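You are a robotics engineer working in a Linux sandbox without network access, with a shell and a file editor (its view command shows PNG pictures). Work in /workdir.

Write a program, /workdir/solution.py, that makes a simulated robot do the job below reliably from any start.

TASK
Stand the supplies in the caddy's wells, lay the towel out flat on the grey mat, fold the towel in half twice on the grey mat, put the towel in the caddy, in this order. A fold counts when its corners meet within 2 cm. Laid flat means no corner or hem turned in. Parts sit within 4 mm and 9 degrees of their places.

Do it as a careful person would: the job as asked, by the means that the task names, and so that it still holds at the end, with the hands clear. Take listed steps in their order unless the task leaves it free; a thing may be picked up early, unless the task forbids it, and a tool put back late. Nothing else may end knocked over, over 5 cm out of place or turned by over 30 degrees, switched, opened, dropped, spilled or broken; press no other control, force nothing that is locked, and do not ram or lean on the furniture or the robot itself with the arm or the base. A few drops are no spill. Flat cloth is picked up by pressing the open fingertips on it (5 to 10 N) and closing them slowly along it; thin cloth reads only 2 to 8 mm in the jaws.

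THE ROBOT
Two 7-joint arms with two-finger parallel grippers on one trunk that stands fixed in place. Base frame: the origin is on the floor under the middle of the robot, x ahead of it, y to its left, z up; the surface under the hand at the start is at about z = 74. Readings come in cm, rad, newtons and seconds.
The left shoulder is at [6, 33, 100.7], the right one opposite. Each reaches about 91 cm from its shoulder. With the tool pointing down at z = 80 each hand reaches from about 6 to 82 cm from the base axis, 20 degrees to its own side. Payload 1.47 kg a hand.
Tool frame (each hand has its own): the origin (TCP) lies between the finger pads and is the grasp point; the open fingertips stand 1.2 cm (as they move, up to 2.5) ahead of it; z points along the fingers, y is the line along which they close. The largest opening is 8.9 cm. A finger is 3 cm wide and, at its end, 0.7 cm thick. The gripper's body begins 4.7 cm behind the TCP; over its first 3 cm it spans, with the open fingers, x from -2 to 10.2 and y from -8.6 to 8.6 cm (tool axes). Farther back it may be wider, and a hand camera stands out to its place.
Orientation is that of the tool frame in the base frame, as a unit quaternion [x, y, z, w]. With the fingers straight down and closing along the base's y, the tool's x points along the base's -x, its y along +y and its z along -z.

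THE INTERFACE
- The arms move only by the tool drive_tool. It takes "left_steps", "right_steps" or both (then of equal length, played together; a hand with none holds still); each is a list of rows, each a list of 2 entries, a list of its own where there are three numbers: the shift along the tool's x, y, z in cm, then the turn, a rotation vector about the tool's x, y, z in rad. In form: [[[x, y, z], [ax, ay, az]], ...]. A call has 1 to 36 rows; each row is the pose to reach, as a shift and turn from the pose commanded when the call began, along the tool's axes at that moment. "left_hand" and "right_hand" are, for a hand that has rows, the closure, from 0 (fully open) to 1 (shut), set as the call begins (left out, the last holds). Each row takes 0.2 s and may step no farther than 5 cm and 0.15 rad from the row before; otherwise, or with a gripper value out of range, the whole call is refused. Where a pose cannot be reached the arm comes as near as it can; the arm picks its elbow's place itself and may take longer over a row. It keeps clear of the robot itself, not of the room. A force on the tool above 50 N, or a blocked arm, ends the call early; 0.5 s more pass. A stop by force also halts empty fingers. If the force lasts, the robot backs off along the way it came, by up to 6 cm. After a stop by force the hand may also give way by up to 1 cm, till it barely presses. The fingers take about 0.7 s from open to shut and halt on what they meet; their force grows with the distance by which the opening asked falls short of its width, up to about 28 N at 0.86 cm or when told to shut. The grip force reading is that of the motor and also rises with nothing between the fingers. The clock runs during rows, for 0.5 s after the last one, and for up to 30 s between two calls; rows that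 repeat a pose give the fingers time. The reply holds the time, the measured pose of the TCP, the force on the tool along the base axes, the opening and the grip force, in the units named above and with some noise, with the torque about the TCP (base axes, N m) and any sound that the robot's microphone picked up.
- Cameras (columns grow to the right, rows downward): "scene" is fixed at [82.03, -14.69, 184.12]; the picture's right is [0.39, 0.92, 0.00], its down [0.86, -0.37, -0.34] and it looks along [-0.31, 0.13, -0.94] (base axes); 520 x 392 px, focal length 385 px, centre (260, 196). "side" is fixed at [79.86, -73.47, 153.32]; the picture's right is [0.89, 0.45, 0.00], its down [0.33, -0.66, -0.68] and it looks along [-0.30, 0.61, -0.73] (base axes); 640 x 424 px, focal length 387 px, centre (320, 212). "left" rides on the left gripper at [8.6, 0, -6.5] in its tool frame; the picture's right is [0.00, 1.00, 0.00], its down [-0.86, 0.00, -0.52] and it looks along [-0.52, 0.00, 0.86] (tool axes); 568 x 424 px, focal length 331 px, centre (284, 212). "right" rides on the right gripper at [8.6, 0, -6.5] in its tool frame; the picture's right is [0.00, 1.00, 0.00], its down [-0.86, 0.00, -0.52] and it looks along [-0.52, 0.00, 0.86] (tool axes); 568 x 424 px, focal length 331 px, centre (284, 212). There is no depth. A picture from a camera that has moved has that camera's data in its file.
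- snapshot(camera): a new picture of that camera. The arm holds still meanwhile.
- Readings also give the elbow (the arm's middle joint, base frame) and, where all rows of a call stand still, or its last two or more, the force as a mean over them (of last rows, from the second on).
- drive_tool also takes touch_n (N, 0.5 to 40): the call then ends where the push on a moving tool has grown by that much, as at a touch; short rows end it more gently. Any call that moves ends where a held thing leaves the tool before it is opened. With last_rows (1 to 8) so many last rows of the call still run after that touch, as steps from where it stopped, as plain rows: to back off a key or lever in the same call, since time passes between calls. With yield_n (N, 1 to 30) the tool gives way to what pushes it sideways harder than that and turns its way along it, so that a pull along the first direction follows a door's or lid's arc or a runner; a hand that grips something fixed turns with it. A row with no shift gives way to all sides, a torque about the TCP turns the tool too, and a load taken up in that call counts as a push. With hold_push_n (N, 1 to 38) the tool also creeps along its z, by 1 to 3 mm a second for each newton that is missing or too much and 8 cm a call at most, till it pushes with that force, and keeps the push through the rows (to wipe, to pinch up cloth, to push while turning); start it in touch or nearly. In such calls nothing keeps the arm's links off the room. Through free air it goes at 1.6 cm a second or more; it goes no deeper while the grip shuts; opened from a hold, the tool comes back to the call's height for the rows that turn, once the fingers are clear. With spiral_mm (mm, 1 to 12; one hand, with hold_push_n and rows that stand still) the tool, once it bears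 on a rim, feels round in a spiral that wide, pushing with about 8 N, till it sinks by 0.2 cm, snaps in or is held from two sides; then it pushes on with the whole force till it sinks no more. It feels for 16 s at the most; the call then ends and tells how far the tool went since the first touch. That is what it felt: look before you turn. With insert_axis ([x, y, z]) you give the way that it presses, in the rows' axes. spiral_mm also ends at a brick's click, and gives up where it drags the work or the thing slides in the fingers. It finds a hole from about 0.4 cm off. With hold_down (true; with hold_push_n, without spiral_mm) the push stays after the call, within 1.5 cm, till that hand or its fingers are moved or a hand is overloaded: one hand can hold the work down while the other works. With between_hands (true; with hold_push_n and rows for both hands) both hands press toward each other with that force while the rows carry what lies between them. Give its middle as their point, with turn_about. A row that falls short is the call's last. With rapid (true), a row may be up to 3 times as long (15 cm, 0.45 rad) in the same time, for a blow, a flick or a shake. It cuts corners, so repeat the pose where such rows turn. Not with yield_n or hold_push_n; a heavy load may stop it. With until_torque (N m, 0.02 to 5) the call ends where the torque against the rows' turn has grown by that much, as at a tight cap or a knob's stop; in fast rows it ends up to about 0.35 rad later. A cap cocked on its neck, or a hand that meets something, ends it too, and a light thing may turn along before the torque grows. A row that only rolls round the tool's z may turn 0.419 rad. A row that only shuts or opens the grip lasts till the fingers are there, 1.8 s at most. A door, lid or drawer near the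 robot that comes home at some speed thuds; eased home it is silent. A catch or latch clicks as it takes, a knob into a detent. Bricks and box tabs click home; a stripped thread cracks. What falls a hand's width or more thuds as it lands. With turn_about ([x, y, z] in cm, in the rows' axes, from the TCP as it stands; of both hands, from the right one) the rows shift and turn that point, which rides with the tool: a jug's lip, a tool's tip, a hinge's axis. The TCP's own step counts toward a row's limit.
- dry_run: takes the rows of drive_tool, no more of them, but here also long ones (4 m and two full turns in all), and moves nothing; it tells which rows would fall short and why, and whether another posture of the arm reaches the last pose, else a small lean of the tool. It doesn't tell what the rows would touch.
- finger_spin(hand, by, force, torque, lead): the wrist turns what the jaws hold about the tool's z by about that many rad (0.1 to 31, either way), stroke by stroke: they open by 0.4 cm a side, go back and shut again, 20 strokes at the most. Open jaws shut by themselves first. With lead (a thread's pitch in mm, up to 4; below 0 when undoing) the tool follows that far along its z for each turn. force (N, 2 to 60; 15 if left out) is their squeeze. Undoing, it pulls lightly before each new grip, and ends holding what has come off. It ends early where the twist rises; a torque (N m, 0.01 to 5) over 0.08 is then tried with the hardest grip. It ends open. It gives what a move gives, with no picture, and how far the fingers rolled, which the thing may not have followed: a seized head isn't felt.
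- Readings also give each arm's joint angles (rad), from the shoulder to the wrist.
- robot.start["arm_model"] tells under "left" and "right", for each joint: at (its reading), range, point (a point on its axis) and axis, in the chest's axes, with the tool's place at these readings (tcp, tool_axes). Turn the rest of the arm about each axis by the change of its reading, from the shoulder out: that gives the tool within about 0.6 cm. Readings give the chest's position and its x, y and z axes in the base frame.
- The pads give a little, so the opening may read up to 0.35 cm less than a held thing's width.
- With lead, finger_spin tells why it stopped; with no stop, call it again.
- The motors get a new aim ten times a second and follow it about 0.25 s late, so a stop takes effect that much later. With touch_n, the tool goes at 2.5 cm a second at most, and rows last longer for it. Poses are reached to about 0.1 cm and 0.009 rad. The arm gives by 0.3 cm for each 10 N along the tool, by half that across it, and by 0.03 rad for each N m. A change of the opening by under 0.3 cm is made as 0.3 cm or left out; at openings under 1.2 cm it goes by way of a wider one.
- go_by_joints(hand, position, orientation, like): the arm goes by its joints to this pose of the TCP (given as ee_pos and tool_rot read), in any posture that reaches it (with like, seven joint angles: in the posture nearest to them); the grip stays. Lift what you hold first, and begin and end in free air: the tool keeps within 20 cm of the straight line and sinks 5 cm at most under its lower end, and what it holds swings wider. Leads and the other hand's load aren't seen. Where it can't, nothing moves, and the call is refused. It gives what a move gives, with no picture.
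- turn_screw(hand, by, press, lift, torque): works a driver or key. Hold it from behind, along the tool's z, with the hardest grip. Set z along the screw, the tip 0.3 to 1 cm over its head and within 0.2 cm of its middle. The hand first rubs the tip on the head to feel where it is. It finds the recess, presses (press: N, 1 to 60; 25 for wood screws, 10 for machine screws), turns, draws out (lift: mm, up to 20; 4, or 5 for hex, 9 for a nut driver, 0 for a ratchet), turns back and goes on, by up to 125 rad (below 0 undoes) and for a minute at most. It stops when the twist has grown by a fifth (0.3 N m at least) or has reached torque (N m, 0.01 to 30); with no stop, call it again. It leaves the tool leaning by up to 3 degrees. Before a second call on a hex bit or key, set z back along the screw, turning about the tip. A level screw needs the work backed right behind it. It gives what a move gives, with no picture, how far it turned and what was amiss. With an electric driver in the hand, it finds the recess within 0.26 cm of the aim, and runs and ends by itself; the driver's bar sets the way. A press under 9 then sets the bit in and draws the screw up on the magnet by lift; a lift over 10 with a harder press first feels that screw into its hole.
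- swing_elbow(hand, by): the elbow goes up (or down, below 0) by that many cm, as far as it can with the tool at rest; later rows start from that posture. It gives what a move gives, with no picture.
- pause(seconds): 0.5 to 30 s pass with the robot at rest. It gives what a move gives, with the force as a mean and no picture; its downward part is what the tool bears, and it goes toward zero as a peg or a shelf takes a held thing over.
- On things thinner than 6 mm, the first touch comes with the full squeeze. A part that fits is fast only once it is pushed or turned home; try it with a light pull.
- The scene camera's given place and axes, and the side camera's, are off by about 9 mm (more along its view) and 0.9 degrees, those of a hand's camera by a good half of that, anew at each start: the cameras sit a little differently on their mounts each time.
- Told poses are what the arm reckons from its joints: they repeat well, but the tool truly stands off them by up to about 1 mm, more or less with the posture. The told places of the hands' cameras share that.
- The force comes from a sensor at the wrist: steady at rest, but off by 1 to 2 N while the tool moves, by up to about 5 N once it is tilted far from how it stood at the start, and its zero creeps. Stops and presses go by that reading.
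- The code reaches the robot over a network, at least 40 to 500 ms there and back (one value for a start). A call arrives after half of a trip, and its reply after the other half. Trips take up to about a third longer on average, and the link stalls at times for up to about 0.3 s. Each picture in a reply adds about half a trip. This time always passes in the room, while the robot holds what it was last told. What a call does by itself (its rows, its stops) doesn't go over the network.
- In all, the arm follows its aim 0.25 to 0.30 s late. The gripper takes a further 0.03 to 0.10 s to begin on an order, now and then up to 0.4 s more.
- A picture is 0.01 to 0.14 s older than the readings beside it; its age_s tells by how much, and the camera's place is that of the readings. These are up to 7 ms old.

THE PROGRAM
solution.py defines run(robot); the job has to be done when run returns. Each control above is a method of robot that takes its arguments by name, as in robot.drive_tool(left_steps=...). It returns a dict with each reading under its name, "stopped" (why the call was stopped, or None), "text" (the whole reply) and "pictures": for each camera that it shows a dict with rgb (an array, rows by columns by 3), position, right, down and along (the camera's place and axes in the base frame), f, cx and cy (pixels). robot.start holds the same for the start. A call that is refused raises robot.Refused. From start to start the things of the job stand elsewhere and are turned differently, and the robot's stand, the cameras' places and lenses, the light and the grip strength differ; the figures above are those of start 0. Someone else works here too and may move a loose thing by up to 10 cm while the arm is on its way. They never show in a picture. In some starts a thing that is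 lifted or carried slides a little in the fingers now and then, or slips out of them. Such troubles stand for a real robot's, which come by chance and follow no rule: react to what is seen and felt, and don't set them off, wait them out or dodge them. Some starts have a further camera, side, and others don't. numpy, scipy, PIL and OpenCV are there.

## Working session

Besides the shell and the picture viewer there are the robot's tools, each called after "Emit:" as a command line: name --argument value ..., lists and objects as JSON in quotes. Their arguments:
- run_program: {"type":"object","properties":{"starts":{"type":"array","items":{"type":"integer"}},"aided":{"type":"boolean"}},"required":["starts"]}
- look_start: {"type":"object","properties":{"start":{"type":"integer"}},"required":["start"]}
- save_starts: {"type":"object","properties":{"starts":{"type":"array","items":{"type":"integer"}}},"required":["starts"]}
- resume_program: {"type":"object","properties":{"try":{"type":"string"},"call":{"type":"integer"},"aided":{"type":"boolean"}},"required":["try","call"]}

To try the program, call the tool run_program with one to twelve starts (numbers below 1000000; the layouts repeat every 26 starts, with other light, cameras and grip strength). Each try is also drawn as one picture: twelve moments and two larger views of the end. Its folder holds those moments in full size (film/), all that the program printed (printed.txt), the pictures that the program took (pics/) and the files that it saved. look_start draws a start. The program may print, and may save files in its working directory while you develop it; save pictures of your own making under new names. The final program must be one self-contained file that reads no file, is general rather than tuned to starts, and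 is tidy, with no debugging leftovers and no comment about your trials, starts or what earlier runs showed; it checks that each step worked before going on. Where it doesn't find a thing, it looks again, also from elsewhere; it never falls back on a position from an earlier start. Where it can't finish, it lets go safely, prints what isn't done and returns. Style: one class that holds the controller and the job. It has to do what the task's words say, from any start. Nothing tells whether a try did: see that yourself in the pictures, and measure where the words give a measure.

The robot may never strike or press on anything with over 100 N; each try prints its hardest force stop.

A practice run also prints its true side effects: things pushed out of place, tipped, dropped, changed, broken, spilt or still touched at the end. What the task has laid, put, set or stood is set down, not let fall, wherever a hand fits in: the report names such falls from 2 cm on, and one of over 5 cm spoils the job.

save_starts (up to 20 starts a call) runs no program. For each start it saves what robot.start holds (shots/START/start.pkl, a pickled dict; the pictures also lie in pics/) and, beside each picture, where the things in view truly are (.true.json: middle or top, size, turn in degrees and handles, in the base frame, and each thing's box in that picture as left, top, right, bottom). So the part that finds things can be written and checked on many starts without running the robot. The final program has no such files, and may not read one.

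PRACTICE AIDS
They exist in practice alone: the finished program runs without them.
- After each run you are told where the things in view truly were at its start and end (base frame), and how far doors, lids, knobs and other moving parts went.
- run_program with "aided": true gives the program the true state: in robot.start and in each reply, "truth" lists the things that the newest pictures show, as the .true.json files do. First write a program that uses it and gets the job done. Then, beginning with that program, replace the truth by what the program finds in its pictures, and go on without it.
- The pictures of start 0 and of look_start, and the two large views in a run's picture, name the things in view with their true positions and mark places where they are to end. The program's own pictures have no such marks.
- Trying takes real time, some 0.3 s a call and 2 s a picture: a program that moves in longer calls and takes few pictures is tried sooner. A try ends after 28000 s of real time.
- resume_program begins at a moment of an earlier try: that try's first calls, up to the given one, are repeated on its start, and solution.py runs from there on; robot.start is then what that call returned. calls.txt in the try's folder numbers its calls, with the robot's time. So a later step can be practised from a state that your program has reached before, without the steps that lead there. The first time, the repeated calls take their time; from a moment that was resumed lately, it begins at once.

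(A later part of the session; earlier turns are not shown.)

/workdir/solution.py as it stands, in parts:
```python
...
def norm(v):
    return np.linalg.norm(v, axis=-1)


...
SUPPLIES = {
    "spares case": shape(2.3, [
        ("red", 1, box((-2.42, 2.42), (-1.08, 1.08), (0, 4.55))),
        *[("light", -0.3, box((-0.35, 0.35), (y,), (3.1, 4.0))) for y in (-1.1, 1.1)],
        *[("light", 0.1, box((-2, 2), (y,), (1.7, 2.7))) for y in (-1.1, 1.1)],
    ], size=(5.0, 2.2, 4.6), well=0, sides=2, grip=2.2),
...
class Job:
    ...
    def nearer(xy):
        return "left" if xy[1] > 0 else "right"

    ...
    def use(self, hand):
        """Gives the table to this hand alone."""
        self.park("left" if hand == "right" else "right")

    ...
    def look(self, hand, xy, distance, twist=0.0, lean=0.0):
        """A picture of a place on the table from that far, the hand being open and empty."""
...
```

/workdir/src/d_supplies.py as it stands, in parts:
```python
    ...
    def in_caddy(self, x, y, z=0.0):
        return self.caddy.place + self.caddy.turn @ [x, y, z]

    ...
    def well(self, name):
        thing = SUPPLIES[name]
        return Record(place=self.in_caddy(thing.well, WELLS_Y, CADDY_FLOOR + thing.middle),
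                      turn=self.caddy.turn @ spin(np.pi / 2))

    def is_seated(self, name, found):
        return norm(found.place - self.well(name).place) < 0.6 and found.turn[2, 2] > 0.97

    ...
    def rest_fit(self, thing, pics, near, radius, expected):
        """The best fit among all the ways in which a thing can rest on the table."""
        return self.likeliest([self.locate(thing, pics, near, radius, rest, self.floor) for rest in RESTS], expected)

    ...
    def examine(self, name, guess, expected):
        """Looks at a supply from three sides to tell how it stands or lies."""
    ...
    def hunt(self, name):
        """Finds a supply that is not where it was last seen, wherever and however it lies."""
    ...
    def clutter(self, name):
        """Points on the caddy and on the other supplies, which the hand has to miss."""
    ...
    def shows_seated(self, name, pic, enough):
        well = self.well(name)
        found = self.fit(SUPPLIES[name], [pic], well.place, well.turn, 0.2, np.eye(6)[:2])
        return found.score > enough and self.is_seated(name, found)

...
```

```bash
cd /workdir; cat src/c_see.py src/d_supplies.py
```

```text
    # ---------------------------------------------------------------- seeing

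    def develop(self, shot, position, axes):
        """A picture, balanced on its bright neutral pixels, with its camera's pose.

        Where overexposure has clipped the blue of a blue thing, it is restored.
        """
        rgb = cv2.GaussianBlur(shot["rgb"].astype(np.float32) / 255, (0, 0), 0.8)
        red, green, blue = cv2.split(rgb)
        rgb[..., 2] = np.where((blue > 0.96) & (green < 0.93) & (red < 0.7), np.maximum(blue, 2 * green - red), blue)
        some = rgb[::4, ::4].reshape(-1, 3)
        some = some[np.ptp(some, axis=1) <= np.maximum(0.25 * some.max(1), 0.02)]
        white = np.median(some[some.sum(1) >= np.percentile(some.sum(1), 60)], 0)
        lens = np.array([[shot["f"], 0, shot["cx"]], [0, shot["f"], shot["cy"]], [0, 0, 1]])
        return Record(rgb=rgb / white, position=position, lens=lens @ axes.T, likeness={},
                      hidden=np.zeros(rgb.shape[:2], bool))

    def picture(self, camera):
        shot = self.robot.snapshot(camera=camera)["pictures"][camera]
        if camera not in HANDS:
            axes = np.column_stack([shot["right"], shot["down"], shot["along"]])
            return self.develop(shot, shot["position"] - TABLE, axes)
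        return self.hand_picture(camera, shot, self.tcp(camera), self.axes(camera), self.opening(camera))

    def hand_picture(self, hand, shot, tcp, axes, opening):
        offset, camera = self.mounts[hand]
        pic = self.develop(shot, tcp + axes @ offset, axes @ camera)
        tips = box((-1.5, 1.5), (-0.48 * opening, 0.48 * opening), (TIP - 1.25 * (opening / WIDE) ** 2,))
        tips = self.pixels(pic, tcp + tips @ axes.T - pic.position)
        top, left, right = int(tips[2:, 1].min()), int(tips[0, 0]), int(tips[1, 0])
        pic.hidden[top:, :left] = pic.hidden[top:, right:] = True
        return pic

    @staticmethod
    def pixels(pic, rays):
        uvw = rays @ pic.lens.T
        return (uvw[..., :2] / np.maximum(uvw[..., 2:], 1e-3)).astype(np.float32)

    @staticmethod
    def ground(pic, uv, z):
        """Where the rays of these pixels meet the height z."""
        rays = np.c_[uv, np.ones(len(uv))] @ np.linalg.inv(pic.lens).T
        return (pic.position + rays * ((pic.position[2] - z) / np.maximum(-rays[:, 2], 1e-3))[:, None])[:, :2]

    @staticmethod
    def likeness(pic, colour):
        """How much each pixel has that colour, from 0 to 1; not a number behind the fingers."""
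        if colour not in pic.likeness:
            hue, saturation, value = cv2.split(cv2.cvtColor(pic.rgb.astype(np.float32), cv2.COLOR_RGB2HSV))
            shade = np.log(pic.rgb.sum(2) + 0.05)
            if colour == "dark":
                like = ramp(value, 0.72, 0.25) * ramp(saturation * value, 0.2, 0.12)
            elif colour == "slate":
                coolness = (pic.rgb[..., 2] - pic.rgb[..., 0]) / (value + 0.05)
                like = ramp(value, 0.75, 0.4) * ramp(saturation * value, 0.2, 0.12) * ramp(coolness, -0.2, 0)
            elif colour == "light":
                like = shade
            elif colour == "crease":
                like = np.hypot(cv2.Sobel(shade, -1, 1, 0), cv2.Sobel(shade, -1, 0, 1))
                like /= np.percentile(np.append(like[Job.likeness(pic, "blue") > 0.5], 1), 50) + 1e-6
            elif colour == "grey":
                like = ramp(pic.rgb[..., 0], 1.05, 0.6) * ramp(saturation, 0.3, 0.2)
            else:
                first, last, pale, full = COLOURS[colour]
                off = abs(wrap(hue - (first + last) / 2, 360)) - (last - first) / 2
                like = ramp(off, 3, -3) * ramp(saturation, pale, full)
            pic.likeness[colour] = np.where(pic.hidden, np.nan, like).astype(np.float32)
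        return pic.likeness[colour]

    @staticmethod
    def border(mask):
        """The pixels round the largest patch of a mask."""
        return max(cv2.findContours(mask, cv2.RETR_EXTERNAL, cv2.CHAIN_APPROX_NONE)[0],
                   key=cv2.contourArea, default=np.zeros((1, 1, 2), int))[:, 0]

    def match(self, thing, pics, places, turns, margin, strict=False):
        """Scores poses by the step in colour across the outlines that they would have.

        Strictly scored, the corner of some larger thing of that colour counts for nothing.
        """
        steps = (np.arange(3 + int(thing.radius)) + 0.5)[:, None] / (3 + int(thing.radius))
        score, views = 0, 0
        for pic in pics:
            for colour, weight, points in thing.parts:
                rays = places[:, None] + points @ turns.swapaxes(1, 2) - pic.position
                depth = np.maximum(-rays[..., 2:], 0.1)
                plan = rays[..., :2] / depth
                ring = np.take_along_axis(plan, (plan @ COMPASS).argmax(1)[..., None], 1)
                sides = np.roll(ring, -1, 1) - ring
                length = norm(sides)
                pose, k = np.nonzero(length)
                out = sides[pose, k, ::-1] * [1, -1] / length[pose, k, None]
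                out *= np.maximum(margin / depth.mean(1), 0.004)[pose]
                on = ring[pose, k, None] + sides[pose, k, None] * steps
                inner, outer = (self.sample(pic, colour, on + s * out[:, None]) for s in (-1, 1))
                share = length[pose, k] / length.sum(1)[pose]
                step = inner - outer * (2 if strict and weight > 0.2 and thing.radius < 10 else 1)
                score += weight * np.bincount(pose, share * np.nan_to_num(step).mean(1), len(places))
                views += np.bincount(pose, share * np.isfinite(step).mean(1), len(places)) / len(thing.parts)
        return score / (np.maximum(views, (1 + len(pics)) / 2) if strict else len(pics))

    def sample(self, pic, colour, plan):
        uv = self.pixels(pic, np.insert(plan, 2, -1, -1))
        flat = np.resize(uv, (uv.size // 2000 + 1, 1000, 2))
        values = cv2.remap(self.likeness(pic, colour), flat, None, cv2.INTER_LINEAR, borderValue=np.nan)
        return values.ravel()[:uv.size // 2].reshape(uv.shape[:-1])

    def fit(self, thing, pics, places, turns, spread, free=ON_TABLE, anchor=0.0):
        """The best pose near the given ones, by random trials that narrow step by step.

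        An anchor keeps the first pose in whatever respect the pictures tell nothing.
        """
        places, turns = np.reshape(places, (-1, 3)), np.reshape(turns, (-1, 3, 3))
        first, facing = places[0], turns[0, :, 0]
        best = np.argsort(-self.match(thing, pics, places, turns, spread, True))[:64]
        places, turns = places[best], turns[best]
        for size in np.geomspace(spread, 0.015, 6 * len(free)):
            count = len(places)
            change = self.random.normal(0, size, (count, max(16, 80 * len(free) // count), len(free))) @ free
            change[:, 0] = 0
            tries = change.shape[1]
            change = change.reshape(-1, 6)
            places = places.repeat(tries, 0) + change[:, :3]
            turns = turn(change[:, 3:] / thing.radius) @ turns.repeat(tries, 0)
            strayed = abs(places - first).sum(1) + 0.5 * thing.radius * norm(turns[..., 0] - facing)
            score = (self.match(thing, pics, places, turns, max(size, 0.12)) - anchor * strayed).reshape(count, tries)
            best = (np.arange(count) * tries + score.argmax(1))[np.argsort(-score.max(1))[:(count + 1) // 2]]
            places, turns = places[best], turns[best]
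        score = self.match(thing, pics, places[:1], turns[:1], 0.35, True)[0]
        return Record(place=places[0], turn=turns[0], score=score)

    def locate(self, thing, pics, near, radius, rest=np.eye(3), floor=lambda xy: 0):
        """Fits a thing, resting that way, to the patches of its colour within a circle."""
        colour, _, points = thing.parts[0]
        heights = (points - (thing.hull @ rest[2]).min() * rest[2]) @ rest[2]
        found = [near[:2]]
        for pic in pics:
            uv = np.argwhere(self.likeness(pic, colour) > 0.4)[:, ::-1]
            xy = self.ground(pic, uv, self.random.uniform(heights.min(), heights.max(), len(uv)))
            found.append(xy[norm(xy - near[:2]) < radius])
        xy = self.random.choice(np.vstack(found), 3000)
        turns = spin(self.random.uniform(0, 2 * np.pi, len(xy))) @ rest
        xy = xy - (turns @ points.mean(0))[:, :2]
        places = np.c_[xy, np.zeros(len(xy)) + floor(xy) - (thing.hull @ rest[2]).min()]
        return self.fit(thing, pics, places, turns, 0.2 * thing.radius)

    def set_mount(self, hand, shots):
        """Corrects the place of a hand's camera by where its open fingertips show."""
        shot, axes = self.robot.start["pictures"][hand], self.robot.start[hand + "_tool_rot"]
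        axes = Rotation.from_quat(axes).as_matrix().T
        offset = axes @ (shot["position"] - np.array(self.robot.start[hand + "_ee_pos"]))
        camera = axes @ np.column_stack([shot["right"], shot["down"], shot["along"]])
        pics = [self.develop(shot, DOWN @ offset, DOWN @ camera) for shot in shots]
        free = np.vstack([np.eye(6)[:3], np.r_[0, 0, 0, 0.2 * unit(DOWN @ offset)]])
        found = self.fit(FINGERS, pics, self.random.normal(0, 0.5, (500, 3)), [np.eye(3)] * 500, 0.4, free)
        back = DOWN @ found.turn.T
        self.mounts[hand] = back @ (DOWN @ offset - found.place), back @ DOWN @ camera
        return found.score

    # ---------------------------------------------------------------- getting to know the table

    def prepare(self):
        for hand in HANDS:
            self.park(hand)
            shots = [self.robot.start["pictures"][hand]]
            for twist in (0, 1.3, -2.6):
                self.go(hand, self.pose(hand) + [0, 0, 0, twist, 0, 0], opening=WIDE)
                shots.append(self.robot.snapshot(camera=hand)["pictures"][hand])
            self.set_mount(hand, shots)
            self.go(hand, self.pose(hand) + [0, 0, 0, 1.3, 0, 0])

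    def search(self, thing, enough, near=np.array([48, 0]), radius=90):
        """Finds the caddy or the mat in a circle: from the scene camera, else along the table; then from near."""
        for y in (None, *sorted((15, -15, 45, -45), key=lambda y: abs(y - near[1]))):
            xy = np.array([48, y or 0])
            if y is not None:
                self.use(self.nearer(xy))
            pic = self.picture("scene") if y is None else self.look(self.nearer(xy), xy, 55, lean=0.3)
            guess = self.locate(thing, [pic], near, radius)
            if guess.score > enough / 2 and 25 < guess.place[0] < 75 and norm(guess.place[:2] - near[:2]) < radius:
                hand = self.nearer(guess.place)
                self.use(hand)
                pics = [self.look(hand, guess.place, 22 + thing.radius, twist) for twist in (-1.3, 1.3)]
                found = max((self.fit(thing, pics, guess.place, spin(k * np.pi / 2) @ guess.turn, 2.0)
                             for k in range(4)), key=lambda found: found.score)
                if found.score > enough:
                    return found
        return None

    def find_caddy(self):
        self.caddy = self.search(CADDY, 0.36)
        if self.caddy is None:
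            raise RuntimeError("the caddy was not found")
        self.parked.discard("right")

    def in_caddy(self, x, y, z=0.0):
        return self.caddy.place + self.caddy.turn @ [x, y, z]

    def floor(self, xy):
        inside = abs((xy - self.caddy.place[:2]) @ self.caddy.turn[:2, :2]) < [12.5, 13.75]
        return CADDY_FLOOR * inside.all(-1)

    # ---------------------------------------------------------------- the supplies

    def well(self, name):
        thing = SUPPLIES[name]
        return Record(place=self.in_caddy(thing.well, WELLS_Y, CADDY_FLOOR + thing.middle),
                      turn=self.caddy.turn @ spin(np.pi / 2))

    def is_seated(self, name, found):
        return norm(found.place - self.well(name).place) < 0.6 and found.turn[2, 2] > 0.97

    def is_in_bin(self, found):
        return norm(found.place[:2] - self.in_caddy(0, BIN_Y)[:2]) < 5

    def list_supplies(self):
        """Looks over the table beside and beyond the wells for supplies that stand there."""
        pics = []
        for x, y, twist in ((-4, 18, 0.4), (14, 20, -0.5), (28, 12, 0.4)):
            xy = self.in_caddy(x, y)
            self.use(self.nearer(xy))
            pics.append(self.look(self.nearer(xy), xy, 44, twist, 0.15))
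        for name, thing in SUPPLIES.items():
            found = self.locate(thing, pics, self.in_caddy(14, 12), 35, floor=self.floor)
            if found.score > 0.15:
                self.places[name] = found

    @staticmethod
    def likeliest(fits, expected):
        """The best fit; between like ones, that in which the thing's top points as expected."""
        return max(fits, key=lambda found: found.score + 0.1 * (found.turn[:, 2] @ expected.turn[:, 2] > 0.9))

    def rest_fit(self, thing, pics, near, radius, expected):
        """The best fit among all the ways in which a thing can rest on the table."""
        return self.likeliest([self.locate(thing, pics, near, radius, rest, self.floor) for rest in RESTS], expected)

    def propped_fit(self, thing, pics, found, guess):
        """The best fit of a thing that leans on something, near a fit on the table or a first guess."""
        middle, seeds = thing.parts[0][2].mean(0), ((found, 3.0), (found, 3.0), (found, 0.3), (guess, 0.3))
        turns = np.vstack([turn(self.random.normal(0, size, (2000, 3))) @ seed.turn for seed, size in seeds])
        middles = np.repeat([seed.place + seed.turn @ middle for seed, _ in seeds], 2000, 0)
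        places = middles - turns @ middle + self.random.normal([0, 0, 0.7], 0.9, middles.shape)
        clear = places[:, 2] + (turns[:, 2] @ thing.hull.T).min(1) > -0.5
        return self.fit(thing, pics, places[clear], turns[clear], 0.7, ANY_WAY)

    def examine(self, name, guess, expected):
        """Looks at a supply from three sides to tell how it stands or lies."""
        thing, xy, hand = SUPPLIES[name], guess.place[:2], self.nearer(guess.place)
        self.use(hand)
        pics = [self.look(hand, xy, 26 if self.floor(xy) else 40, twist) for twist in (-2.0, 0, 2.0)]
        if norm(xy - self.caddy.place[:2]) < 15:
            self.follow_caddy(pics)
        found = self.rest_fit(thing, pics, xy, 6, expected)
        propped = self.propped_fit(thing, pics, found, guess)
        found, free = (propped, ANY_WAY) if propped.score > found.score + 0.12 else (found, ON_TABLE)
        if abs(found.turn[2, 2]) < 0.9 or free is ANY_WAY:
            middle, other = thing.parts[0][2].mean(0), found.turn @ turn([np.pi, 0, 0])
            flipped = self.fit(thing, pics, found.place + (found.turn - other) @ middle, other, 0.3, free)
            found = self.likeliest([found, flipped], expected)
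        return found

    def hunt(self, name):
        """Finds a supply that is not where it was last seen, wherever and however it lies."""
        last, doubts = self.places.pop(name, self.well(name)), []
        spots = [self.in_caddy(x, y) for x in (0, 25, 42) for y in (-32, -5, 22)]
        for xy in sorted([last.place, *spots], key=lambda xy: norm(xy - last.place)):
            self.use(self.nearer(xy))
            guess = self.rest_fit(SUPPLIES[name], [self.look(self.nearer(xy), xy, 46, lean=0.3)], xy, 30, last)
            if guess.score > 0.3 and all(norm(guess.place - seen.place) > 4 for seen in doubts):
                doubts.append(self.examine(name, guess, last))
                if doubts[-1].score > 0.6:
                    break
        found = max(doubts, key=lambda found: found.score, default=None)
        if found is None or found.score < 0.35:
            raise RuntimeError(f"the {name} was not found")
        self.places[name] = found

    def clutter(self, name):
        """Points on the caddy and on the other supplies, which the hand has to miss."""
        xs, ys = np.arange(-12.5, 13), np.linspace(-13.75, 6.85, 21)
        points = np.vstack([box(xs, ys[[0, -1]], (3,)), box(xs[[0, -1]], ys, (3,)), box(xs, (8.5, 12), (2,))])
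        points = [self.caddy.place + points @ self.caddy.turn.T]
        for other, found in self.places.items():
            if other != name:
                hull = SUPPLIES[other].hull
                hull = np.vstack([hull, (hull[:, None] + hull).reshape(-1, 3)[::1 + len(hull) // 4] / 2])
                points.append(found.place + hull @ found.turn.T)
        return np.vstack(points)

    def strain(self, hand, pose, opening, clutter):
        """How awkward a pose is: near clutter or the table, leaning, twisted or hard to reach."""
        axes = attitude(pose[3], pose[4:])
        x, y, z = ((clutter - pose[:3]) @ axes).T
        y = abs(y) - opening / 2
        fingers = np.max([abs(x) - 1.6, -y, 0.9 * (y - 0.8 + 0.48 * z), z], 0)
        body = np.max([-3.5 - x, x - 10.5, y - 4.5, z + 7], 0)
        camera = pose[:3] + axes @ [10.2, 0, -7.2]
        gap = min(np.minimum(fingers, body).min(), camera[2] - 1.5)
        outward = ((camera - self.caddy.place) @ self.caddy.turn[:, :2] - [45, 28]).max()
        twist = abs(pose[3] - self.bearing(hand, pose) - np.pi)
        span, lean = self.span(hand, pose[:3], pose[4:]), norm(pose[4:])
        return (3 * max(0.7 - gap, 0) + 0.15 * max(outward, 0) + lean + 20 * max(lean - 1.1, 0)
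                + 0.15 * twist + 5 * max(twist - 2.3, 0) + max(span - SPAN, 0) + 0.3 * max(24 - span, 0))

    def grips(self, name, found):
        """Ways to take a supply: the closing line's yaw, the width, and the tilt seen along it."""
        thing, axis = SUPPLIES[name], found.turn[:, 2]
        if thing.sides > 4 and abs(axis[2]) < 0.985:
            lines = [(angle(axis), thing.size[0])]
        elif thing.sides > 4:
            lines = [(k * np.pi / 6, thing.size[0]) for k in range(6)]
        else:
            level = abs(found.turn[2, :2]).min() + 0.15
            lines = [(angle(found.turn[:, k]) + np.pi / 2, thing.size[k])
                     for k in (0, 1) if abs(found.turn[2, k]) < level]
        return [(yaw + half, width, np.arctan2(axis[:2] @ heading(yaw + half), axis[2]))
                for yaw, width in lines for half in (0, np.pi)]

    def goals(self, name, found, yaw, tilt):
        """Where a supply so gripped may go next: (price, place, the hand's yaw, its new tilt).

        One that stands goes to its well. One that has fallen is laid in the bin, where a
        leaning hand has room to take it and stand it up.
        """
        thing, square = SUPPLIES[name], angle(self.caddy.turn[:, 0]) + np.pi / 2
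        if found.turn[2, 2] > 0.985:
            first = square + (yaw - angle(found.turn[:, 0]) if thing.sides <= 4 else 0)
            return [(0, None, first + k * 2 * np.pi / thing.sides, 0) for k in range(thing.sides)]
        side = np.sign(tilt)
        return [*[(0, self.in_caddy(0, BIN_Y - 2), square + k * np.pi / 6, 0) for k in range(12)],
                (4, self.in_caddy(0, BIN_Y), square + (np.pi if side > 0 else 0), side * np.pi / 2),
                (8, self.in_caddy(0, BIN_Y), square, side * np.pi)]

    def plan(self, name, found):
        """The easiest pair of a grip on a supply and a place to put it."""
        thing, clutter, plans = SUPPLIES[name], self.clutter(name), []
        stands = found.turn[2, 2] > 0.985
        foot = found.place[2] + (thing.hull @ found.turn[2]).min()
        for hand in HANDS:
            for yaw, width, tilt in self.grips(name, found):
                yaw = self.easy(hand, found.place, yaw)
                ahead = -heading(yaw)
                outward = ahead * np.sign(ahead @ heading(self.bearing(hand, found.place)))
                for lean in (0, 1.05) if self.is_in_bin(found) and not stands else (0,):
                    grip = self.reach(hand, spot(found.place, foot + 3.5, yaw, ahead * lean), outward)
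                    axes = attitude(yaw, grip[4:])
                    grip[:3] = found.place + axes[:, 2] * 0.6
                    grip[2] = max(grip[2], foot + (thing.grip if stands else 0.3) + 1.5 * abs(axes[2, 0]))
                    cost = (self.strain(hand, grip, width + 2, clutter) + 0.7 * (hand in self.parked)
                            + 0.8 * (width > thing.size[1]))
                    for price, xy, new_yaw, new_tilt in self.goals(name, found, yaw, tilt):
                        plan = Record(hand=hand, grip=grip, width=width, xy=xy, lean=grip[4:] @ ahead - tilt + new_tilt,
                                      yaw=new_yaw - angle(self.caddy.turn[:, 0]),
                                      place=axes.T @ (found.place - grip[:3]), turn=axes.T @ found.turn)
                        plan.cost = cost + price + self.strain(hand, self.put_pose(name, plan), width + 1, clutter)
                        plans.append(plan)
        return min(plans, key=lambda plan: plan.cost)

    def put_pose(self, name, plan):
        """The hand's pose at which the thing it holds rests at its goal."""
        xy = self.well(name).place if plan.xy is None else plan.xy
        yaw = self.easy(plan.hand, xy, plan.yaw + angle(self.caddy.turn[:, 0]))
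        lean = -heading(yaw) * plan.lean
        axes = attitude(yaw, lean)
        z = CADDY_FLOOR - (SUPPLIES[name].hull @ (axes @ plan.turn)[2]).min()
        return np.r_[np.r_[xy[:2], z] - axes @ plan.place, yaw, lean]

    def pick(self, name):
        """Takes a supply where it was last seen; gives the plan it was taken by, or None."""
        thing, found = SUPPLIES[name], self.places[name]
        plan = self.plan(name, found)
        hand, top = plan.hand, found.place[2] + (thing.hull @ found.turn[2]).max()
        self.use(hand)
        twist = plan.grip[3] - self.bearing(hand, plan.grip) - np.pi
        pics = [self.look(hand, found.place, 25, twist - np.copysign(0.9, twist))]
        seen = self.fit(thing, pics, found.place, found.turn, 0.8)
        if seen.score < 0.3:
            return None
        plan = self.plan(name, seen)
        if plan.hand != hand:
            hand = plan.hand
            self.use(hand)
        hover = plan.grip + UP * (top + 1.3 + 1.5 * np.sin(norm(plan.grip[4:])) - plan.grip[2])
        if not self.travel(hand, hover, opening=plan.width + 2):
            return None
        pics.append(self.picture(hand))
        found = self.places[name] = self.fit(thing, pics, seen.place, seen.turn, 0.3)
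        if self.match(thing, pics[1:], found.place[None], found.turn[None], 0.3)[0] < 0.25:
            return None
        twist = wrap(angle((found.turn @ seen.turn.T)[:, 0])) if thing.sides <= 4 or found.turn[2, 2] < 0.985 else 0
        grip = spot(plan.grip[:2] + (found.place - seen.place)[:2], plan.grip[2], plan.grip[3] + twist,
                    spin(twist)[:2, :2] @ plan.grip[4:])
        self.go(hand, grip + UP * (hover[2] - grip[2]), grip, step=1.0, settle=1, touch_n=4)
        short = self.pose(hand)[2] - grip[2]
        if short > 1:
            return None
        plan.place -= self.axes(hand)[2] * short
        self.hold([hand], 2, plan.width - 0.3)
        self.hold([hand], 2, 0)
        return plan if self.holds(plan) else None

    def holds(self, plan):
        return abs(self.opening(plan.hand) - plan.width) < 0.45

    def follow_caddy(self, pics):
        """Keeps track of the caddy, which slides at a light push."""
        found = self.fit(CADDY, pics, self.caddy.place, self.caddy.turn, 0.5, anchor=0.03)
        anew = self.locate(CADDY, pics, self.caddy.place, 25) if found.score < 0.2 else found
        self.caddy = anew if anew.score > found.score + 0.15 else found

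    def bring(self, name, plan, height, pics):
        """Brings the held supply that high over its goal, and looks where the caddy is."""
        hand, put = plan.hand, self.put_pose(name, plan)
        there = self.travel(hand, put + UP * height, put[2] + height, step=3.5)
        self.places[name] = Record(place=np.r_[self.pose(hand)[:2], 0], turn=self.axes(hand) @ plan.turn)
        if not there or not self.holds(plan):
            return False
        pics.append(self.picture(hand))
        self.follow_caddy(pics)
        return True

    def put(self, name, plan):
        """Sets the held supply down at its goal; tells whether it came to rest there."""
        hand, pics = plan.hand, []
        if not all(self.bring(name, plan, height, pics) for height in (CARRY, 4.5)):
            return False
        put, down = self.put_pose(name, plan), (-self.axes(hand)[2]).tolist()
        self.go(hand, *[put + UP * 3.5] * 3, put - UP * 0.7, step=0.35, touch_n=2.5)
        touch = self.pose(hand)[2]
        if plan.xy is None and touch > put[2] + 0.3:
            feel = dict(spiral_mm=4) if touch > put[2] + RIM - 0.4 else {}
            self.hold([hand], 3, hold_push_n=6, insert_axis=down, **feel)
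            if self.pose(hand)[2] > max(put[2] + RIM, touch - 0.8) - 0.4:
                plan.xy = self.in_caddy(0, BIN_Y)
                return self.put(name, plan)
        self.hold([hand], 2, plan.width + 1)
        self.go(hand, self.pose(hand) + UP * 3, self.pose(hand) + UP * 8, step=2.5)
        return True

    def shows_seated(self, name, pic, enough):
        well = self.well(name)
        found = self.fit(SUPPLIES[name], [pic], well.place, well.turn, 0.2, np.eye(6)[:2])
        return found.score > enough and self.is_seated(name, found)

    def looks_seated(self, name, hand):
        self.rise(hand, 18, opening=WIDE, settle=2)
        pic = self.picture(hand)
        self.follow_caddy([pic])
        return self.shows_seated(name, pic, 0.45)

    def look_at_caddy(self, hand=None, distance=38):
        """A picture across the bin toward the wells."""
        xy = self.in_caddy(0, 1)
        hand = hand or self.nearer(xy)
        self.use(hand)
        twist = wrap(angle(self.caddy.turn[:, 1]) - self.bearing(hand, xy) - np.pi)
        pic = self.look(hand, xy, distance, np.clip(twist, -2, 2))
        self.follow_caddy([pic])
        return pic

    def empty_wells(self):
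        """The supplies that don't show in their wells, not even in a second, closer look."""
        missing = list(SUPPLIES)
        for view in ((None, 38), ("left", 32)):
            if missing:
                pic = self.look_at_caddy(*view)
                missing = [name for name in missing if not self.shows_seated(name, pic, 0.25)]
        return missing

    def stand_supply(self, name):
        for _ in range(14):
            if name not in self.places:
                self.hunt(name)
            if self.is_seated(name, self.places[name]):
                return
            plan = self.pick(name)
            if plan and self.put(name, plan) and plan.xy is None and self.looks_seated(name, plan.hand):
                self.places[name] = self.well(name)
                return
            self.let_go()
            self.hunt(name)
        raise RuntimeError(f"the {name} does not stand in its well")

    def stand_supplies(self):
        self.find_caddy()
        self.list_supplies()
        for name in SUPPLIES:
            self.stand_supply(name)
        for name in self.empty_wells():
            self.hunt(name)
            self.stand_supply(name)

    def let_go(self):
        """Sets down what a hand may still hold, opens it and lifts it clear."""
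        for hand in HANDS:
            if hand not in self.parked:
                if self.is_shut(hand) and self.opening(hand) > 0.1:
                    self.go(hand, self.pose(hand) * (1 - UP) + UP, step=1.0, touch_n=3)
                self.hold([hand], 2, min(self.opening(hand) + 2, WIDE))
                self.rise(hand, 14, step=3)
```

```bash
cd /workdir; python3 - <<'E'
import re
p='src/d_supplies.py'
s=open(p).read()
s=s.replace("return self.shows_seated(name, pic, 0.45)","return self.shows_seated(name, pic, 0.33)")
s=s.replace("self.shows_seated(name, pic, 0.25)]","self.shows_seated(name, pic, 0.2)]")
old=s[s.index("    def hunt(self, name):"):s.index("    def clutter(self, name):")]
new='''    def hunt(self, name):
        """Finds a supply that is not where it was last seen, wherever and however it lies."""
        last = self.places.pop(name, self.well(name))
        spots = [self.in_caddy(x, y) for x in (0, 25, 42) for y in (-32, -5, 22)]
        for twist in (0, 1.3):
            doubts = []
            for xy in sorted([last.place, *spots], key=lambda xy: norm(xy - last.place)):
                self.use(self.nearer(xy))
                pic = self.look(self.nearer(xy), xy, 46, twist, 0.3)
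                guess = self.rest_fit(SUPPLIES[name], [pic], xy, 30, last)
                if guess.score > 0.3 and all(norm(guess.place - seen.place) > 4 for seen in doubts):
                    doubts.append(self.examine(name, guess, last))
                    doubts[-1].score += 0.2 * self.is_seated(name, doubts[-1])
                    if doubts[-1].score > 0.6:
                        break
            found = max(doubts, key=lambda found: found.score, default=None)
            if found is not None and found.score > 0.35:
                self.places[name] = found
                return
        raise RuntimeError(f"the {name} was not found")

'''
s=s.replace(old,new)
open(p,'w').write(s)
E
sh mk.sh; awk 'length>120' solution.py; timeout 500 python3 dev/mock.py 2>&1 | tail -20; cat src/e_spread.py
```

```text
1424 solution.py
stow False
True
out True
release at [ 0.24 -0.06  4.    3.52 -0.    0.  ] -0.0
['spares case', 'cell tester', 'receiver battery', 'grease pot', 'shaft oiler'] 348.9999999999998
start 25 [-8.4  1.7]
heap True
[ 39.93 -42.2 ] [ 0.6 -0.8] [0.8 0.6]
diag True
hem False
hem False
smooth [39.61 31.19 39.57 31.16]
f1 True
f2 True
[20.17 15.82 20.23 15.91]
stow False
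True
out True
release at [ 0.19 -0.04  4.    3.35 -0.    0.  ] -0.0
['spares case', 'cell tester', 'receiver battery', 'grease pot', 'shaft oiler'] 334.59999999999985

    # ---------------------------------------------------------------- handling cloth

    def find_mat(self):
        """Finds the mat, beside the bin first, and plans the towel's place on it within both hands' reach."""
        beside = self.in_caddy(0, -40), 30
        self.mat = self.search(MAT, 0.15, *beside) or self.search(MAT, 0.07, *beside) or self.search(MAT, 0.25)
        if self.mat is None:
            raise RuntimeError("the grey mat was not found")
        self.main = self.nearer(self.mat.place)
        self.other = "left" if self.main == "right" else "right"
        self.side = 1 if self.other == "left" else -1
        self.mat.axes = spin(wrap(angle(self.mat.turn[:, 0]), np.pi / 2))[:2, :2] * [1, self.side]
        self.bed = np.clip([self.farthest(92) - 24, (6 - self.farthest(86)) / 3], [-8.4, 0], [-2, 1.7])
        aside = ramp(abs(self.mat.place[1]), 28, 44)    # there one arm has to keep from under the other
        self.line = Record(first=self.on_mat(min(8 * aside - 17, self.farthest(82.5, 17)), 13 + 4 * aside),
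                           along=self.way(*heading(-0.79 - 0.14 * aside)), out=self.way(*heading(0.78 - 0.14 * aside)))

    def farthest(self, radius, y=19):
        """How far out along its side of the mat the farther hand gets within that radius."""
        x, y = (self.on_mat(0, y) - SHOULDER[self.other][:2]) @ self.mat.axes
        return np.sqrt(max(radius ** 2 - y ** 2, 0)) - x

    def way(self, x, y):
        """A direction on the mat: x away from the robot, y toward the farther hand's side."""
        return self.mat.axes @ [x, y]

    def on_mat(self, x, y):
        return self.mat.place[:2] + self.way(x, y)

    def outline(self, pic, height=0.3, limit=22):
        """The towel's outline at that height, and which of its points are real edges.

        Blue that lies more than limit past the caddy's middle is not the towel's.
        """
        teal = cv2.erode((self.likeness(pic, "teal") > 0.5).astype(np.uint8), np.ones((5, 5), np.uint8))
        self.foreign = self.ground(pic, 5 * np.argwhere(teal[::5, ::5])[:, ::-1], 2)
        mask = (self.likeness(pic, "blue") > 0.5).astype(np.uint8)
        uv = np.argwhere(mask)
        mask[tuple(uv.T)] = (self.ground(pic, uv[:, ::-1], 0) - self.caddy.place[:2]) @ self.caddy.turn[:2, 1] < limit
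        uv = self.border(cv2.morphologyEx(mask, cv2.MORPH_CLOSE, np.ones((5, 5), np.uint8)))
        blind = cv2.dilate(pic.hidden.astype(np.uint8), np.ones((5, 5), np.uint8), borderValue=1)
        points = self.ground(pic, uv, height)
        return Record(points=points, real=blind[uv[:, 1], uv[:, 0]] == 0,
                      area=cv2.contourArea(points.astype(np.float32)))

    def room(self, points):
        """How far these places are from the caddy, from other cloth and from overhanging the table."""
        outside = abs((points - self.caddy.place[:2]) @ self.caddy.turn[:2, :2]) - [12.5, 13.75]
        return np.min([norm(np.maximum(outside, 0)), norm(points[:, None] - self.foreign).min(1, initial=99),
                       (points - self.on_mat(-29, 0)) @ self.way(1, 0)], 0)

    def is_free(self, pose, opening):
        """Whether open fingers have room in that pose."""
        fingers = np.vstack([box((-1.5, 0, 1.5), np.linspace(-1, 1, 7) * (opening / 2 + thick), (z,))
                             for thick, z in ((0.8, 0), (2.1, -2.8))])
        return self.room((pose[:3] + fingers @ attitude(pose[3], pose[4:]).T)[:, :2]).min() > 0.7

    def survey(self, first, size=50):
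        """The towel's whole outline, looked for at that place first."""
        for xy in (first, self.on_mat(0, 0), self.in_caddy(28, -5), self.in_caddy(0, 0),
                   self.on_mat(25, -20 * self.side)):
            for distance in (size, size + 7, size + 14):
                hand = self.main if norm(xy[:2] - self.mat.place[:2]) < 30 else self.nearer(xy)
                self.use(hand)
                seen = self.outline(self.look(hand, xy, distance, -self.bearing(hand, xy), 0.4))
                if seen.area < 70:
                    break
                if seen.real.all() or distance > size + 10:
                    return seen.points
                xy = (seen.points.min(0) + seen.points.max(0)) / 2
        raise RuntimeError("the towel was not found")

    def spot_corner(self, hand, corner, outward, radius=4.0, layers=1):
        """The corner near that place that juts out that way, as the hand's camera sees it now.

        Of several layers, it is the corner of the square that holds them all.
        """
        seen = self.outline(self.picture(hand), 0.3 if layers == 1 else 1.0)
        near = seen.points[seen.real & (norm(seen.points - corner) < radius)]
        tip = near[np.argmax(near @ outward)] if len(near) else None
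        if tip is None or norm(tip - corner) > radius - 0.3:
            return None
        if layers == 1:
            return tip
        hems = heading(angle(outward) + np.array([-1, 1]) * np.pi / 4)
        return (near[norm(near - tip) < 2.5] @ hems.T).max(0) @ hems

    def pinch_pose(self, hand, middle, inward, opening, tilt):
        """The pose in which open fingertips touch down across a hem; it leans along the hem if it must."""
        yaw = self.easy(hand, middle, angle(inward) + np.pi / 2, np.pi)
        along = across(inward) * np.sign(across(inward) @ heading(self.bearing(hand, middle)))
        pose = self.reach(hand, spot(middle, 2, yaw, inward * tilt), along)
        if norm(pose[4:]) > 0.8:
            pose = self.reach(hand, spot(middle, 2, yaw, inward * tilt))
        dip = abs(attitude(yaw, pose[4:])[2])
        return spot(middle + along * min(1.05, 2.8 * dip[0]), 0.3 + 1.5 * dip[0] + (opening / 2 + 0.7) * dip[1],
                    yaw, pose[4:])

    @staticmethod
    def above(pose, height):
        """The pose drawn back along the fingers to that much higher."""
        fingers = attitude(0, pose[4:])[:, 2]
        return pose + np.r_[fingers / min(fingers[2], -0.7) * height * [1, 1, 0], 0, 0, 0] + UP * height

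    def has_cloth(self, *hands):
        return all(0.1 < self.opening(hand) < 3.5 for hand in hands)

    def pinch(self, hand, pose, opening, sweep=None):
        """Presses the open fingertips on the cloth, shuts them and lifts them a little.

        With a sweep, the hand follows the outer finger inward, which scoops up all layers of an edge.
        """
        self.go(hand, *[self.above(pose, height) for height in (2.5, 1, 0.5)], opening=opening, touch_n=8)
        self.hold([hand], 5, hold_push_n=7)
        if sweep is None:
            self.hold([hand], 2, 0, hold_push_n=7)
        else:
            shift = np.r_[0.2 * opening * sweep, 0]
            for share in (0.7, 0.4, 0):
                row = [(shift @ self.axes(hand)).tolist(), [0, 0, 0]]
                self.drive({hand: [row] * 3}, opening * share, hold_push_n=7)
            pose = pose + np.r_[3 * shift, 0, 0, 0]
        self.go(hand, self.above(pose, 2), step=2)
        return self.has_cloth(hand)

    def aim(self, hand, corner, offset, inward, along, opening, tilt):
        """A pinch at that offset from a corner, or as little farther in as leaves the fingers free."""
        for extra in np.arange(0, 7, 0.5):
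            for bite in (offset + extra * along, offset + extra * unit(inward + along)):
                pose = self.pinch_pose(hand, corner + bite, inward, opening, tilt)
                if self.is_free(pose, opening):
                    self.bites[hand] = bite
                    return pose
        return None

    def take_corner(self, hand, corner, inward, along=np.zeros(2), inset=1.0, opening=4.0, tilt=0.1,
                    aside=1.6, radius=4.0, layers=1):
        """Pinches a corner after a close look: across the tip, or across a hem that runs along."""
        for more in (0, 0.6, 1.2):
            style = aside * along + (inset + more) * inward, inward, along, opening + more, tilt
            pose = self.aim(hand, corner, *style)
            if pose is None or not self.hover(hand, self.above(pose, 7), opening + more):
                return False
            corner = self.spot_corner(hand, corner, -unit(inward + along), radius, layers)
            pose = None if corner is None else self.aim(hand, corner, *style)
            if pose is None:
                return False
            if (self.pinch(hand, pose, opening + more, None if layers == 1 else inward)
                    and self.opening(hand) > PLY * (layers - 0.5)):
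                return True
            self.hold([hand], 2, opening)
        return False

    def take_tip(self, hand, points, tip):
        """Pinches a tip of the outline; a hand that has to lean shuts across its lean."""
        inward = unit(points[norm(points - tip) < 6].mean(0) - tip)
        if norm(self.reach(hand, spot(tip, 2, 0))[4:]) < 0.05:
            return self.take_corner(hand, tip, inward, radius=7)
        hems = sorted((heading(angle(inward) + half) for half in (np.pi / 4, -np.pi / 4)),
                      key=lambda hem: abs(hem @ heading(self.bearing(hand, tip))))
        return self.take_corner(hand, tip, *hems, radius=7)

    def take_edge(self, ends, **style):
        """Pinches both ends of a hem, given the other hand's end first, with the towel beyond it."""
        along = unit(ends[1] - ends[0])
        inward = across(along) * self.side
        return (self.take_corner(self.other, ends[0], inward, along, **style)
                and self.take_corner(self.main, ends[1], inward, -along, **style))

    def carry(self, ways, step=3.5, settle=0):
        """Moves hands that hold the towel; tells whether they still do."""
        return self.move(ways, step, settle) and self.has_cloth(*ways)

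    def move_both(self, *pairs, **pace):
        return self.move(dict(zip((self.other, self.main), zip(*pairs))), **pace)

    def carry_both(self, *pairs, step=3.5, settle=0):
        return self.move_both(*pairs, step=step, settle=settle) and self.has_cloth(*HANDS)

    def release(self, *hands, opening=3.0):
        self.hold(hands, 2, opening)
        self.move({hand: [self.above(self.pose(hand), 3), self.pose(hand) + UP * 10] for hand in hands}, step=3)

    def drop_towel(self):
        """Lets down on the mat whatever the hands hold of the towel."""
        ways = {}
        for hand, y in ((self.other, 12), (self.main, -12)):
            pose = self.pose(hand)
            if self.is_shut(hand) and self.has_cloth(hand) and pose[2] > 5:
                ways[hand] = [spot(self.on_mat(-12, y), height, pose[3]) for height in (pose[2], 4)]
            elif self.is_shut(hand):
                self.release(hand)
        if ways:
            self.move(ways, 3.5)
            self.release(*ways)

    def stretch(self, pair, most):
        """Draws the hands apart, with poses pair(width), until the cloth pulls; gives that width, or 0."""
        slack = None
        for width in np.arange(min(self.gap(), most - 4), most, 1.2):
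            self.move_both(pair(width), step=2, settle=1)
            line = unit(self.tcp("right") - self.tcp("left"))
            pull = np.subtract(self.now["left_ft_force"], self.now["right_ft_force"]) @ line / 2
            slack = min(pull, 0.8) if slack is None else slack
            if pull > slack + 1.2:
                return (width - 0.7 * ramp(pull - slack, 2, 4)) * self.has_cloth(*HANDS)
        return 0

    def gap(self):
        return norm(self.pose("left")[:3] - self.pose("right")[:3])

    # ---------------------------------------------------------------- spreading the towel

    def take_heap(self, points):
        """The main hand takes the towel by a tip that juts out, or else by its middle."""
        main, middle = self.main, points.mean(0)
        free = points[self.room(points) > 2]
        self.use(main)
        handy = unit(self.mat.place[:2] - middle) * min(norm(self.mat.place[:2] - middle) / 50, 0.5)
        for _ in range(3):
            if np.ptp(np.vstack([free, middle]), axis=0).max() < 4 or self.floor(middle):
                break
            tip = free[np.argmax(norm(free - middle) - np.maximum(norm(free - SHOULDER[main][:2]) - 76, 0)
                                 + (free - middle) @ (handy + self.random.normal(0, 0.1, 2)))]
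            if self.take_tip(main, points, tip):
                return True
            free = free[norm(free - tip) > 12]
        aim = self.reach(main, spot(middle, 2, self.bearing(main, middle) + np.pi))
        return self.hover(main, aim + UP * 12, 5) and self.pinch(main, aim, 5)

    def lay_long(self):
        """Hangs the towel from the main hand and draws it down in a line across the mat."""
        main, pose, first = self.main, self.pose(self.main), self.line.first
        along = unit(self.line.along + self.veer * self.line.out)
        yaw = self.easy(main, first, angle(along) + np.pi / 2, np.pi)
        far = max(run for run in range(30, 59) if run == 30 or norm(first + along * run - SHOULDER[main][:2]) < 84)
        up = [spot(pose, 14, pose[3]), spot((pose[:2] + self.on_mat(12, 0)) / 2, 38, pose[3]),
              spot(first + along * far, 54, yaw)]
        down = [spot(first + along * run, height, yaw)
                for run, height in ((far, 51), (min(far, 48), 45), (21, 21), (2, 4), (0, 2))]
        if not self.carry({main: up}, settle=8) or not self.carry({main: down}):
            return False
        self.release(main)
        return True

    def find_diagonal(self, points):
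        """Takes the towel by two opposite corners: whatever hangs lowest from a hand is a corner.

        If that corner lands where it can't be taken, the next line veers to another place.
        """
        first, along = self.line.first, self.line.along
        held = self.take_heap(points)
        for _ in range(3):
            if not held or not self.lay_long():
                return False
            points = self.survey(first + along * 24, 58)
            tip = points[np.argmax(norm(points - first))]
            end = points[np.argmax(norm(points - tip))]
            held = self.take_tip(self.main, points, tip)
            self.veer = 0.0 if held or self.veer else self.random.uniform(0.2, 0.35)
            if held and norm(tip - end) > 46:
                return self.take_tip(self.other, points, end)
        return False

    def hem_line(self, pic, start, end):
        """How clearly a hem shows between two corners; one under another flap doesn't."""
        marks = start + np.linspace(0.25, 0.85, 25)[:, None, None] * (end - start)
        marks = marks + np.linspace(-1.2, 1.2, 17)[:, None] * across(unit(end - start))
        lines = np.nan_to_num(self.sample(pic, "crease", (marks - pic.position[:2]) / (pic.position[2] - 0.7)))
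        return np.percentile(lines.max(1), 20)

    def find_long_hem(self):
        """Lays the towel, held by its diagonal, as two triangles; takes and lays the top one's long hem."""
        main, other, first, along, out = self.main, self.other, self.line.first, self.line.along, self.line.out
        yaws, width = [self.pose(hand)[3] for hand in (other, main)], self.gap() - 2

        def pair(width, off=21, height=30):
            return [spot(first + out * off + along * run, height, yaw) for run, yaw in zip((0, width), yaws)]

        width = self.carry_both(pair(width, 2, 14), pair(width)) and self.stretch(pair, 55)
        legs = (21, 26), (11, 13), (-1, 3), (-3, 1.5)
        if not width or not self.carry_both(*[pair(width - 1, *leg) for leg in legs], step=3):
            return False
        self.release(main)
        pic, held = self.look(main, first + along * 25 + out * 12, 44, lean=0.4), self.pose(other)[:2]
        points = self.outline(pic).points
        flaps = -99 * ((points - held) @ out < 10)
        far, near = (points[np.argmax(points @ (out + share * along) + flaps)] for share in (0.6, -0.6))
        end = points[np.argmax(points @ (along - 0.3 * out))]
        far_line = self.hem_line(pic, held, far) * (max(30, norm(far - end) - 2) < norm(far - held) < 44)
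        near_line = self.hem_line(pic, end, near) * (max(33, norm(near - held) + 3) < norm(near - end) < 44)
        if near_line > max(far_line, 2 * (far_line > 0)) and norm(near - SHOULDER[other][:2]) < 85:
            if not self.take_tip(main, points, end):
                return False
            self.release(other)
            return self.take_tip(other, points, near) and self.lay(False)
        return far_line > 0 and self.take_tip(main, points, far) and self.lay(False, True)

    def lay(self, toward, steep=False):
        """Hangs the towel from the long hem that the hands hold, and lays it across the mat."""
        hands, (x, y) = (self.other, self.main), self.bed - [0, 0.4]
        starts, width = [self.pose(hand) for hand in hands], self.gap() - 3
        square = angle(self.way(1, 0)) + np.pi / 2
        yaws = [pose[3] + wrap(square - pose[3], np.pi) * (not steep) for pose in starts]

        def pair(width, ahead=3 if toward else -12 - x, height=36):
            return [spot(self.on_mat(x + ahead, y + half * width), height, yaw) for half, yaw in zip((0.5, -0.5), yaws)]

        if toward or not steep:
            lift = [[spot(pose, 12, pose[3]) for pose in starts]]
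        else:
            over, slack = self.on_mat(-10, y - 8), starts[1] + 0.08 * (starts[0] - starts[1])
            high = np.sqrt(max(width ** 2 - norm(over - starts[0][:2]) ** 2, 100))
            lift = [[starts[0], spot(slack, 8, yaws[1])], [starts[0], spot(over, high + 2, yaws[1])],
                    [starts[0] + UP * 18, spot(over, high + 20, yaws[1])]]
        width = self.carry_both(*lift, pair(width)) and self.stretch(pair, 42)
        if not width:
            return False
        far = self.farthest(92.2 if toward else 89.2, y + width / 2) - x
        first = min(far, 22) if toward else -25.5 - x
        legs = (((first, 31), (first - 9, 24), (0, 12), (-10, 3), (-14, 1.2)) if toward else
                ((first + 10, 25), (min(far, first + 37), 4)))
        self.carry_both(pair(width - 0.7, first, 34 if toward else 33), step=3, settle=4)
        if not self.has_cloth(*hands) or not self.move_both(*[pair(width - 0.7, *leg) for leg in legs], step=3):
            return False
        if toward:
            self.hold(hands, 2, 3.5)
            back = np.r_[self.way(-5, 0), 0, 0, 0, 0]
            lows = [spot(pose, 0.9 + 1.5 * np.sin(norm(pose[4:])), pose[3], pose[4:]) for pose in map(self.pose, hands)]
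            self.move({hand: [low, low + back, low + back + UP * 10] for hand, low in zip(hands, lows)}, step=2)
        else:
            self.release(*hands)
        return True

    def measure(self, points):
        """An outline as four corners (near ones first, the other hand's first) and its faults."""
        local = (points - self.mat.place[:2]) @ self.mat.axes
        order = [np.argmax(local @ way) for way in ((-1, 1), (-1, -1), (1, -1), (1, 1))]
        corners, bows, fills = points[order], [], []
        contour = points.astype(np.float32)
        for k, corner in enumerate(corners):
            along = unit(corners[k - 3] - corner + 1e-6)
            marks = corner + np.linspace(0.1, 0.9, 17)[:, None] * (corners[k - 3] - corner)
            bows.append(max(abs(cv2.pointPolygonTest(contour, mark.tolist(), True)) for mark in marks))
            ring = points[abs(norm(points - corner) - 3) < 0.3] - corner
            fills.append(np.ptp(wrap(np.arctan2(ring[:, 1], ring[:, 0]) - angle(along))) if len(ring) else np.pi)
        return Record(corners=corners, sides=norm(np.roll(corners, -1, 0) - corners), bows=np.array(bows),
                      angles=np.degrees(fills), area=cv2.contourArea(contour), local=local[order])

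    def is_flat(self, shape):
        return (shape.area > 1190 and (abs(shape.sides - [39.6, 31.3, 39.6, 31.3]) < 1.4).all()
                and shape.bows.max() < 1.3 and shape.angles.max() < 112)

    def has_near_hem(self, shape):
        return (33 < shape.sides[0] < 43 and shape.bows[0] < 6 and shape.area > 900
                and shape.local[:2, 0].min() > -27.5 and norm(shape.corners[0] - SHOULDER[self.other][:2]) < 84)

    def spread(self, xy):
        """Works on the towel, last seen at that place, until it lies flat in its place; gives its shape.

        The hem that trails in a lay comes out straight, so laying toward and away take turns.
        """
        toward, lays = False, 0
        bounds = [25, 22.5] + ramp(self.bed[0], -6, -8.4) * np.array([1.6, 1.1])    # wider at the limit of reach
        while self.rounds > 0:
            self.rounds -= 1
            points, xy = self.survey(xy), self.on_mat(*self.bed)
            shape = self.measure(points)
            flat = self.is_flat(shape)
            if flat and (abs(shape.local) < bounds).all():
                return shape
            if lays < 6 and self.has_near_hem(shape):
                toward = flat or not toward
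                held = self.take_edge(shape.corners[:2], inset=0.9, opening=3.4)
                laid, lays = held and self.lay(toward), lays + (1 if held else 4)
            else:
                toward, lays = False, 0
                laid = self.find_diagonal(points) and self.find_long_hem()
            if not laid:
                self.drop_towel()
        raise RuntimeError("the towel did not come right")
```

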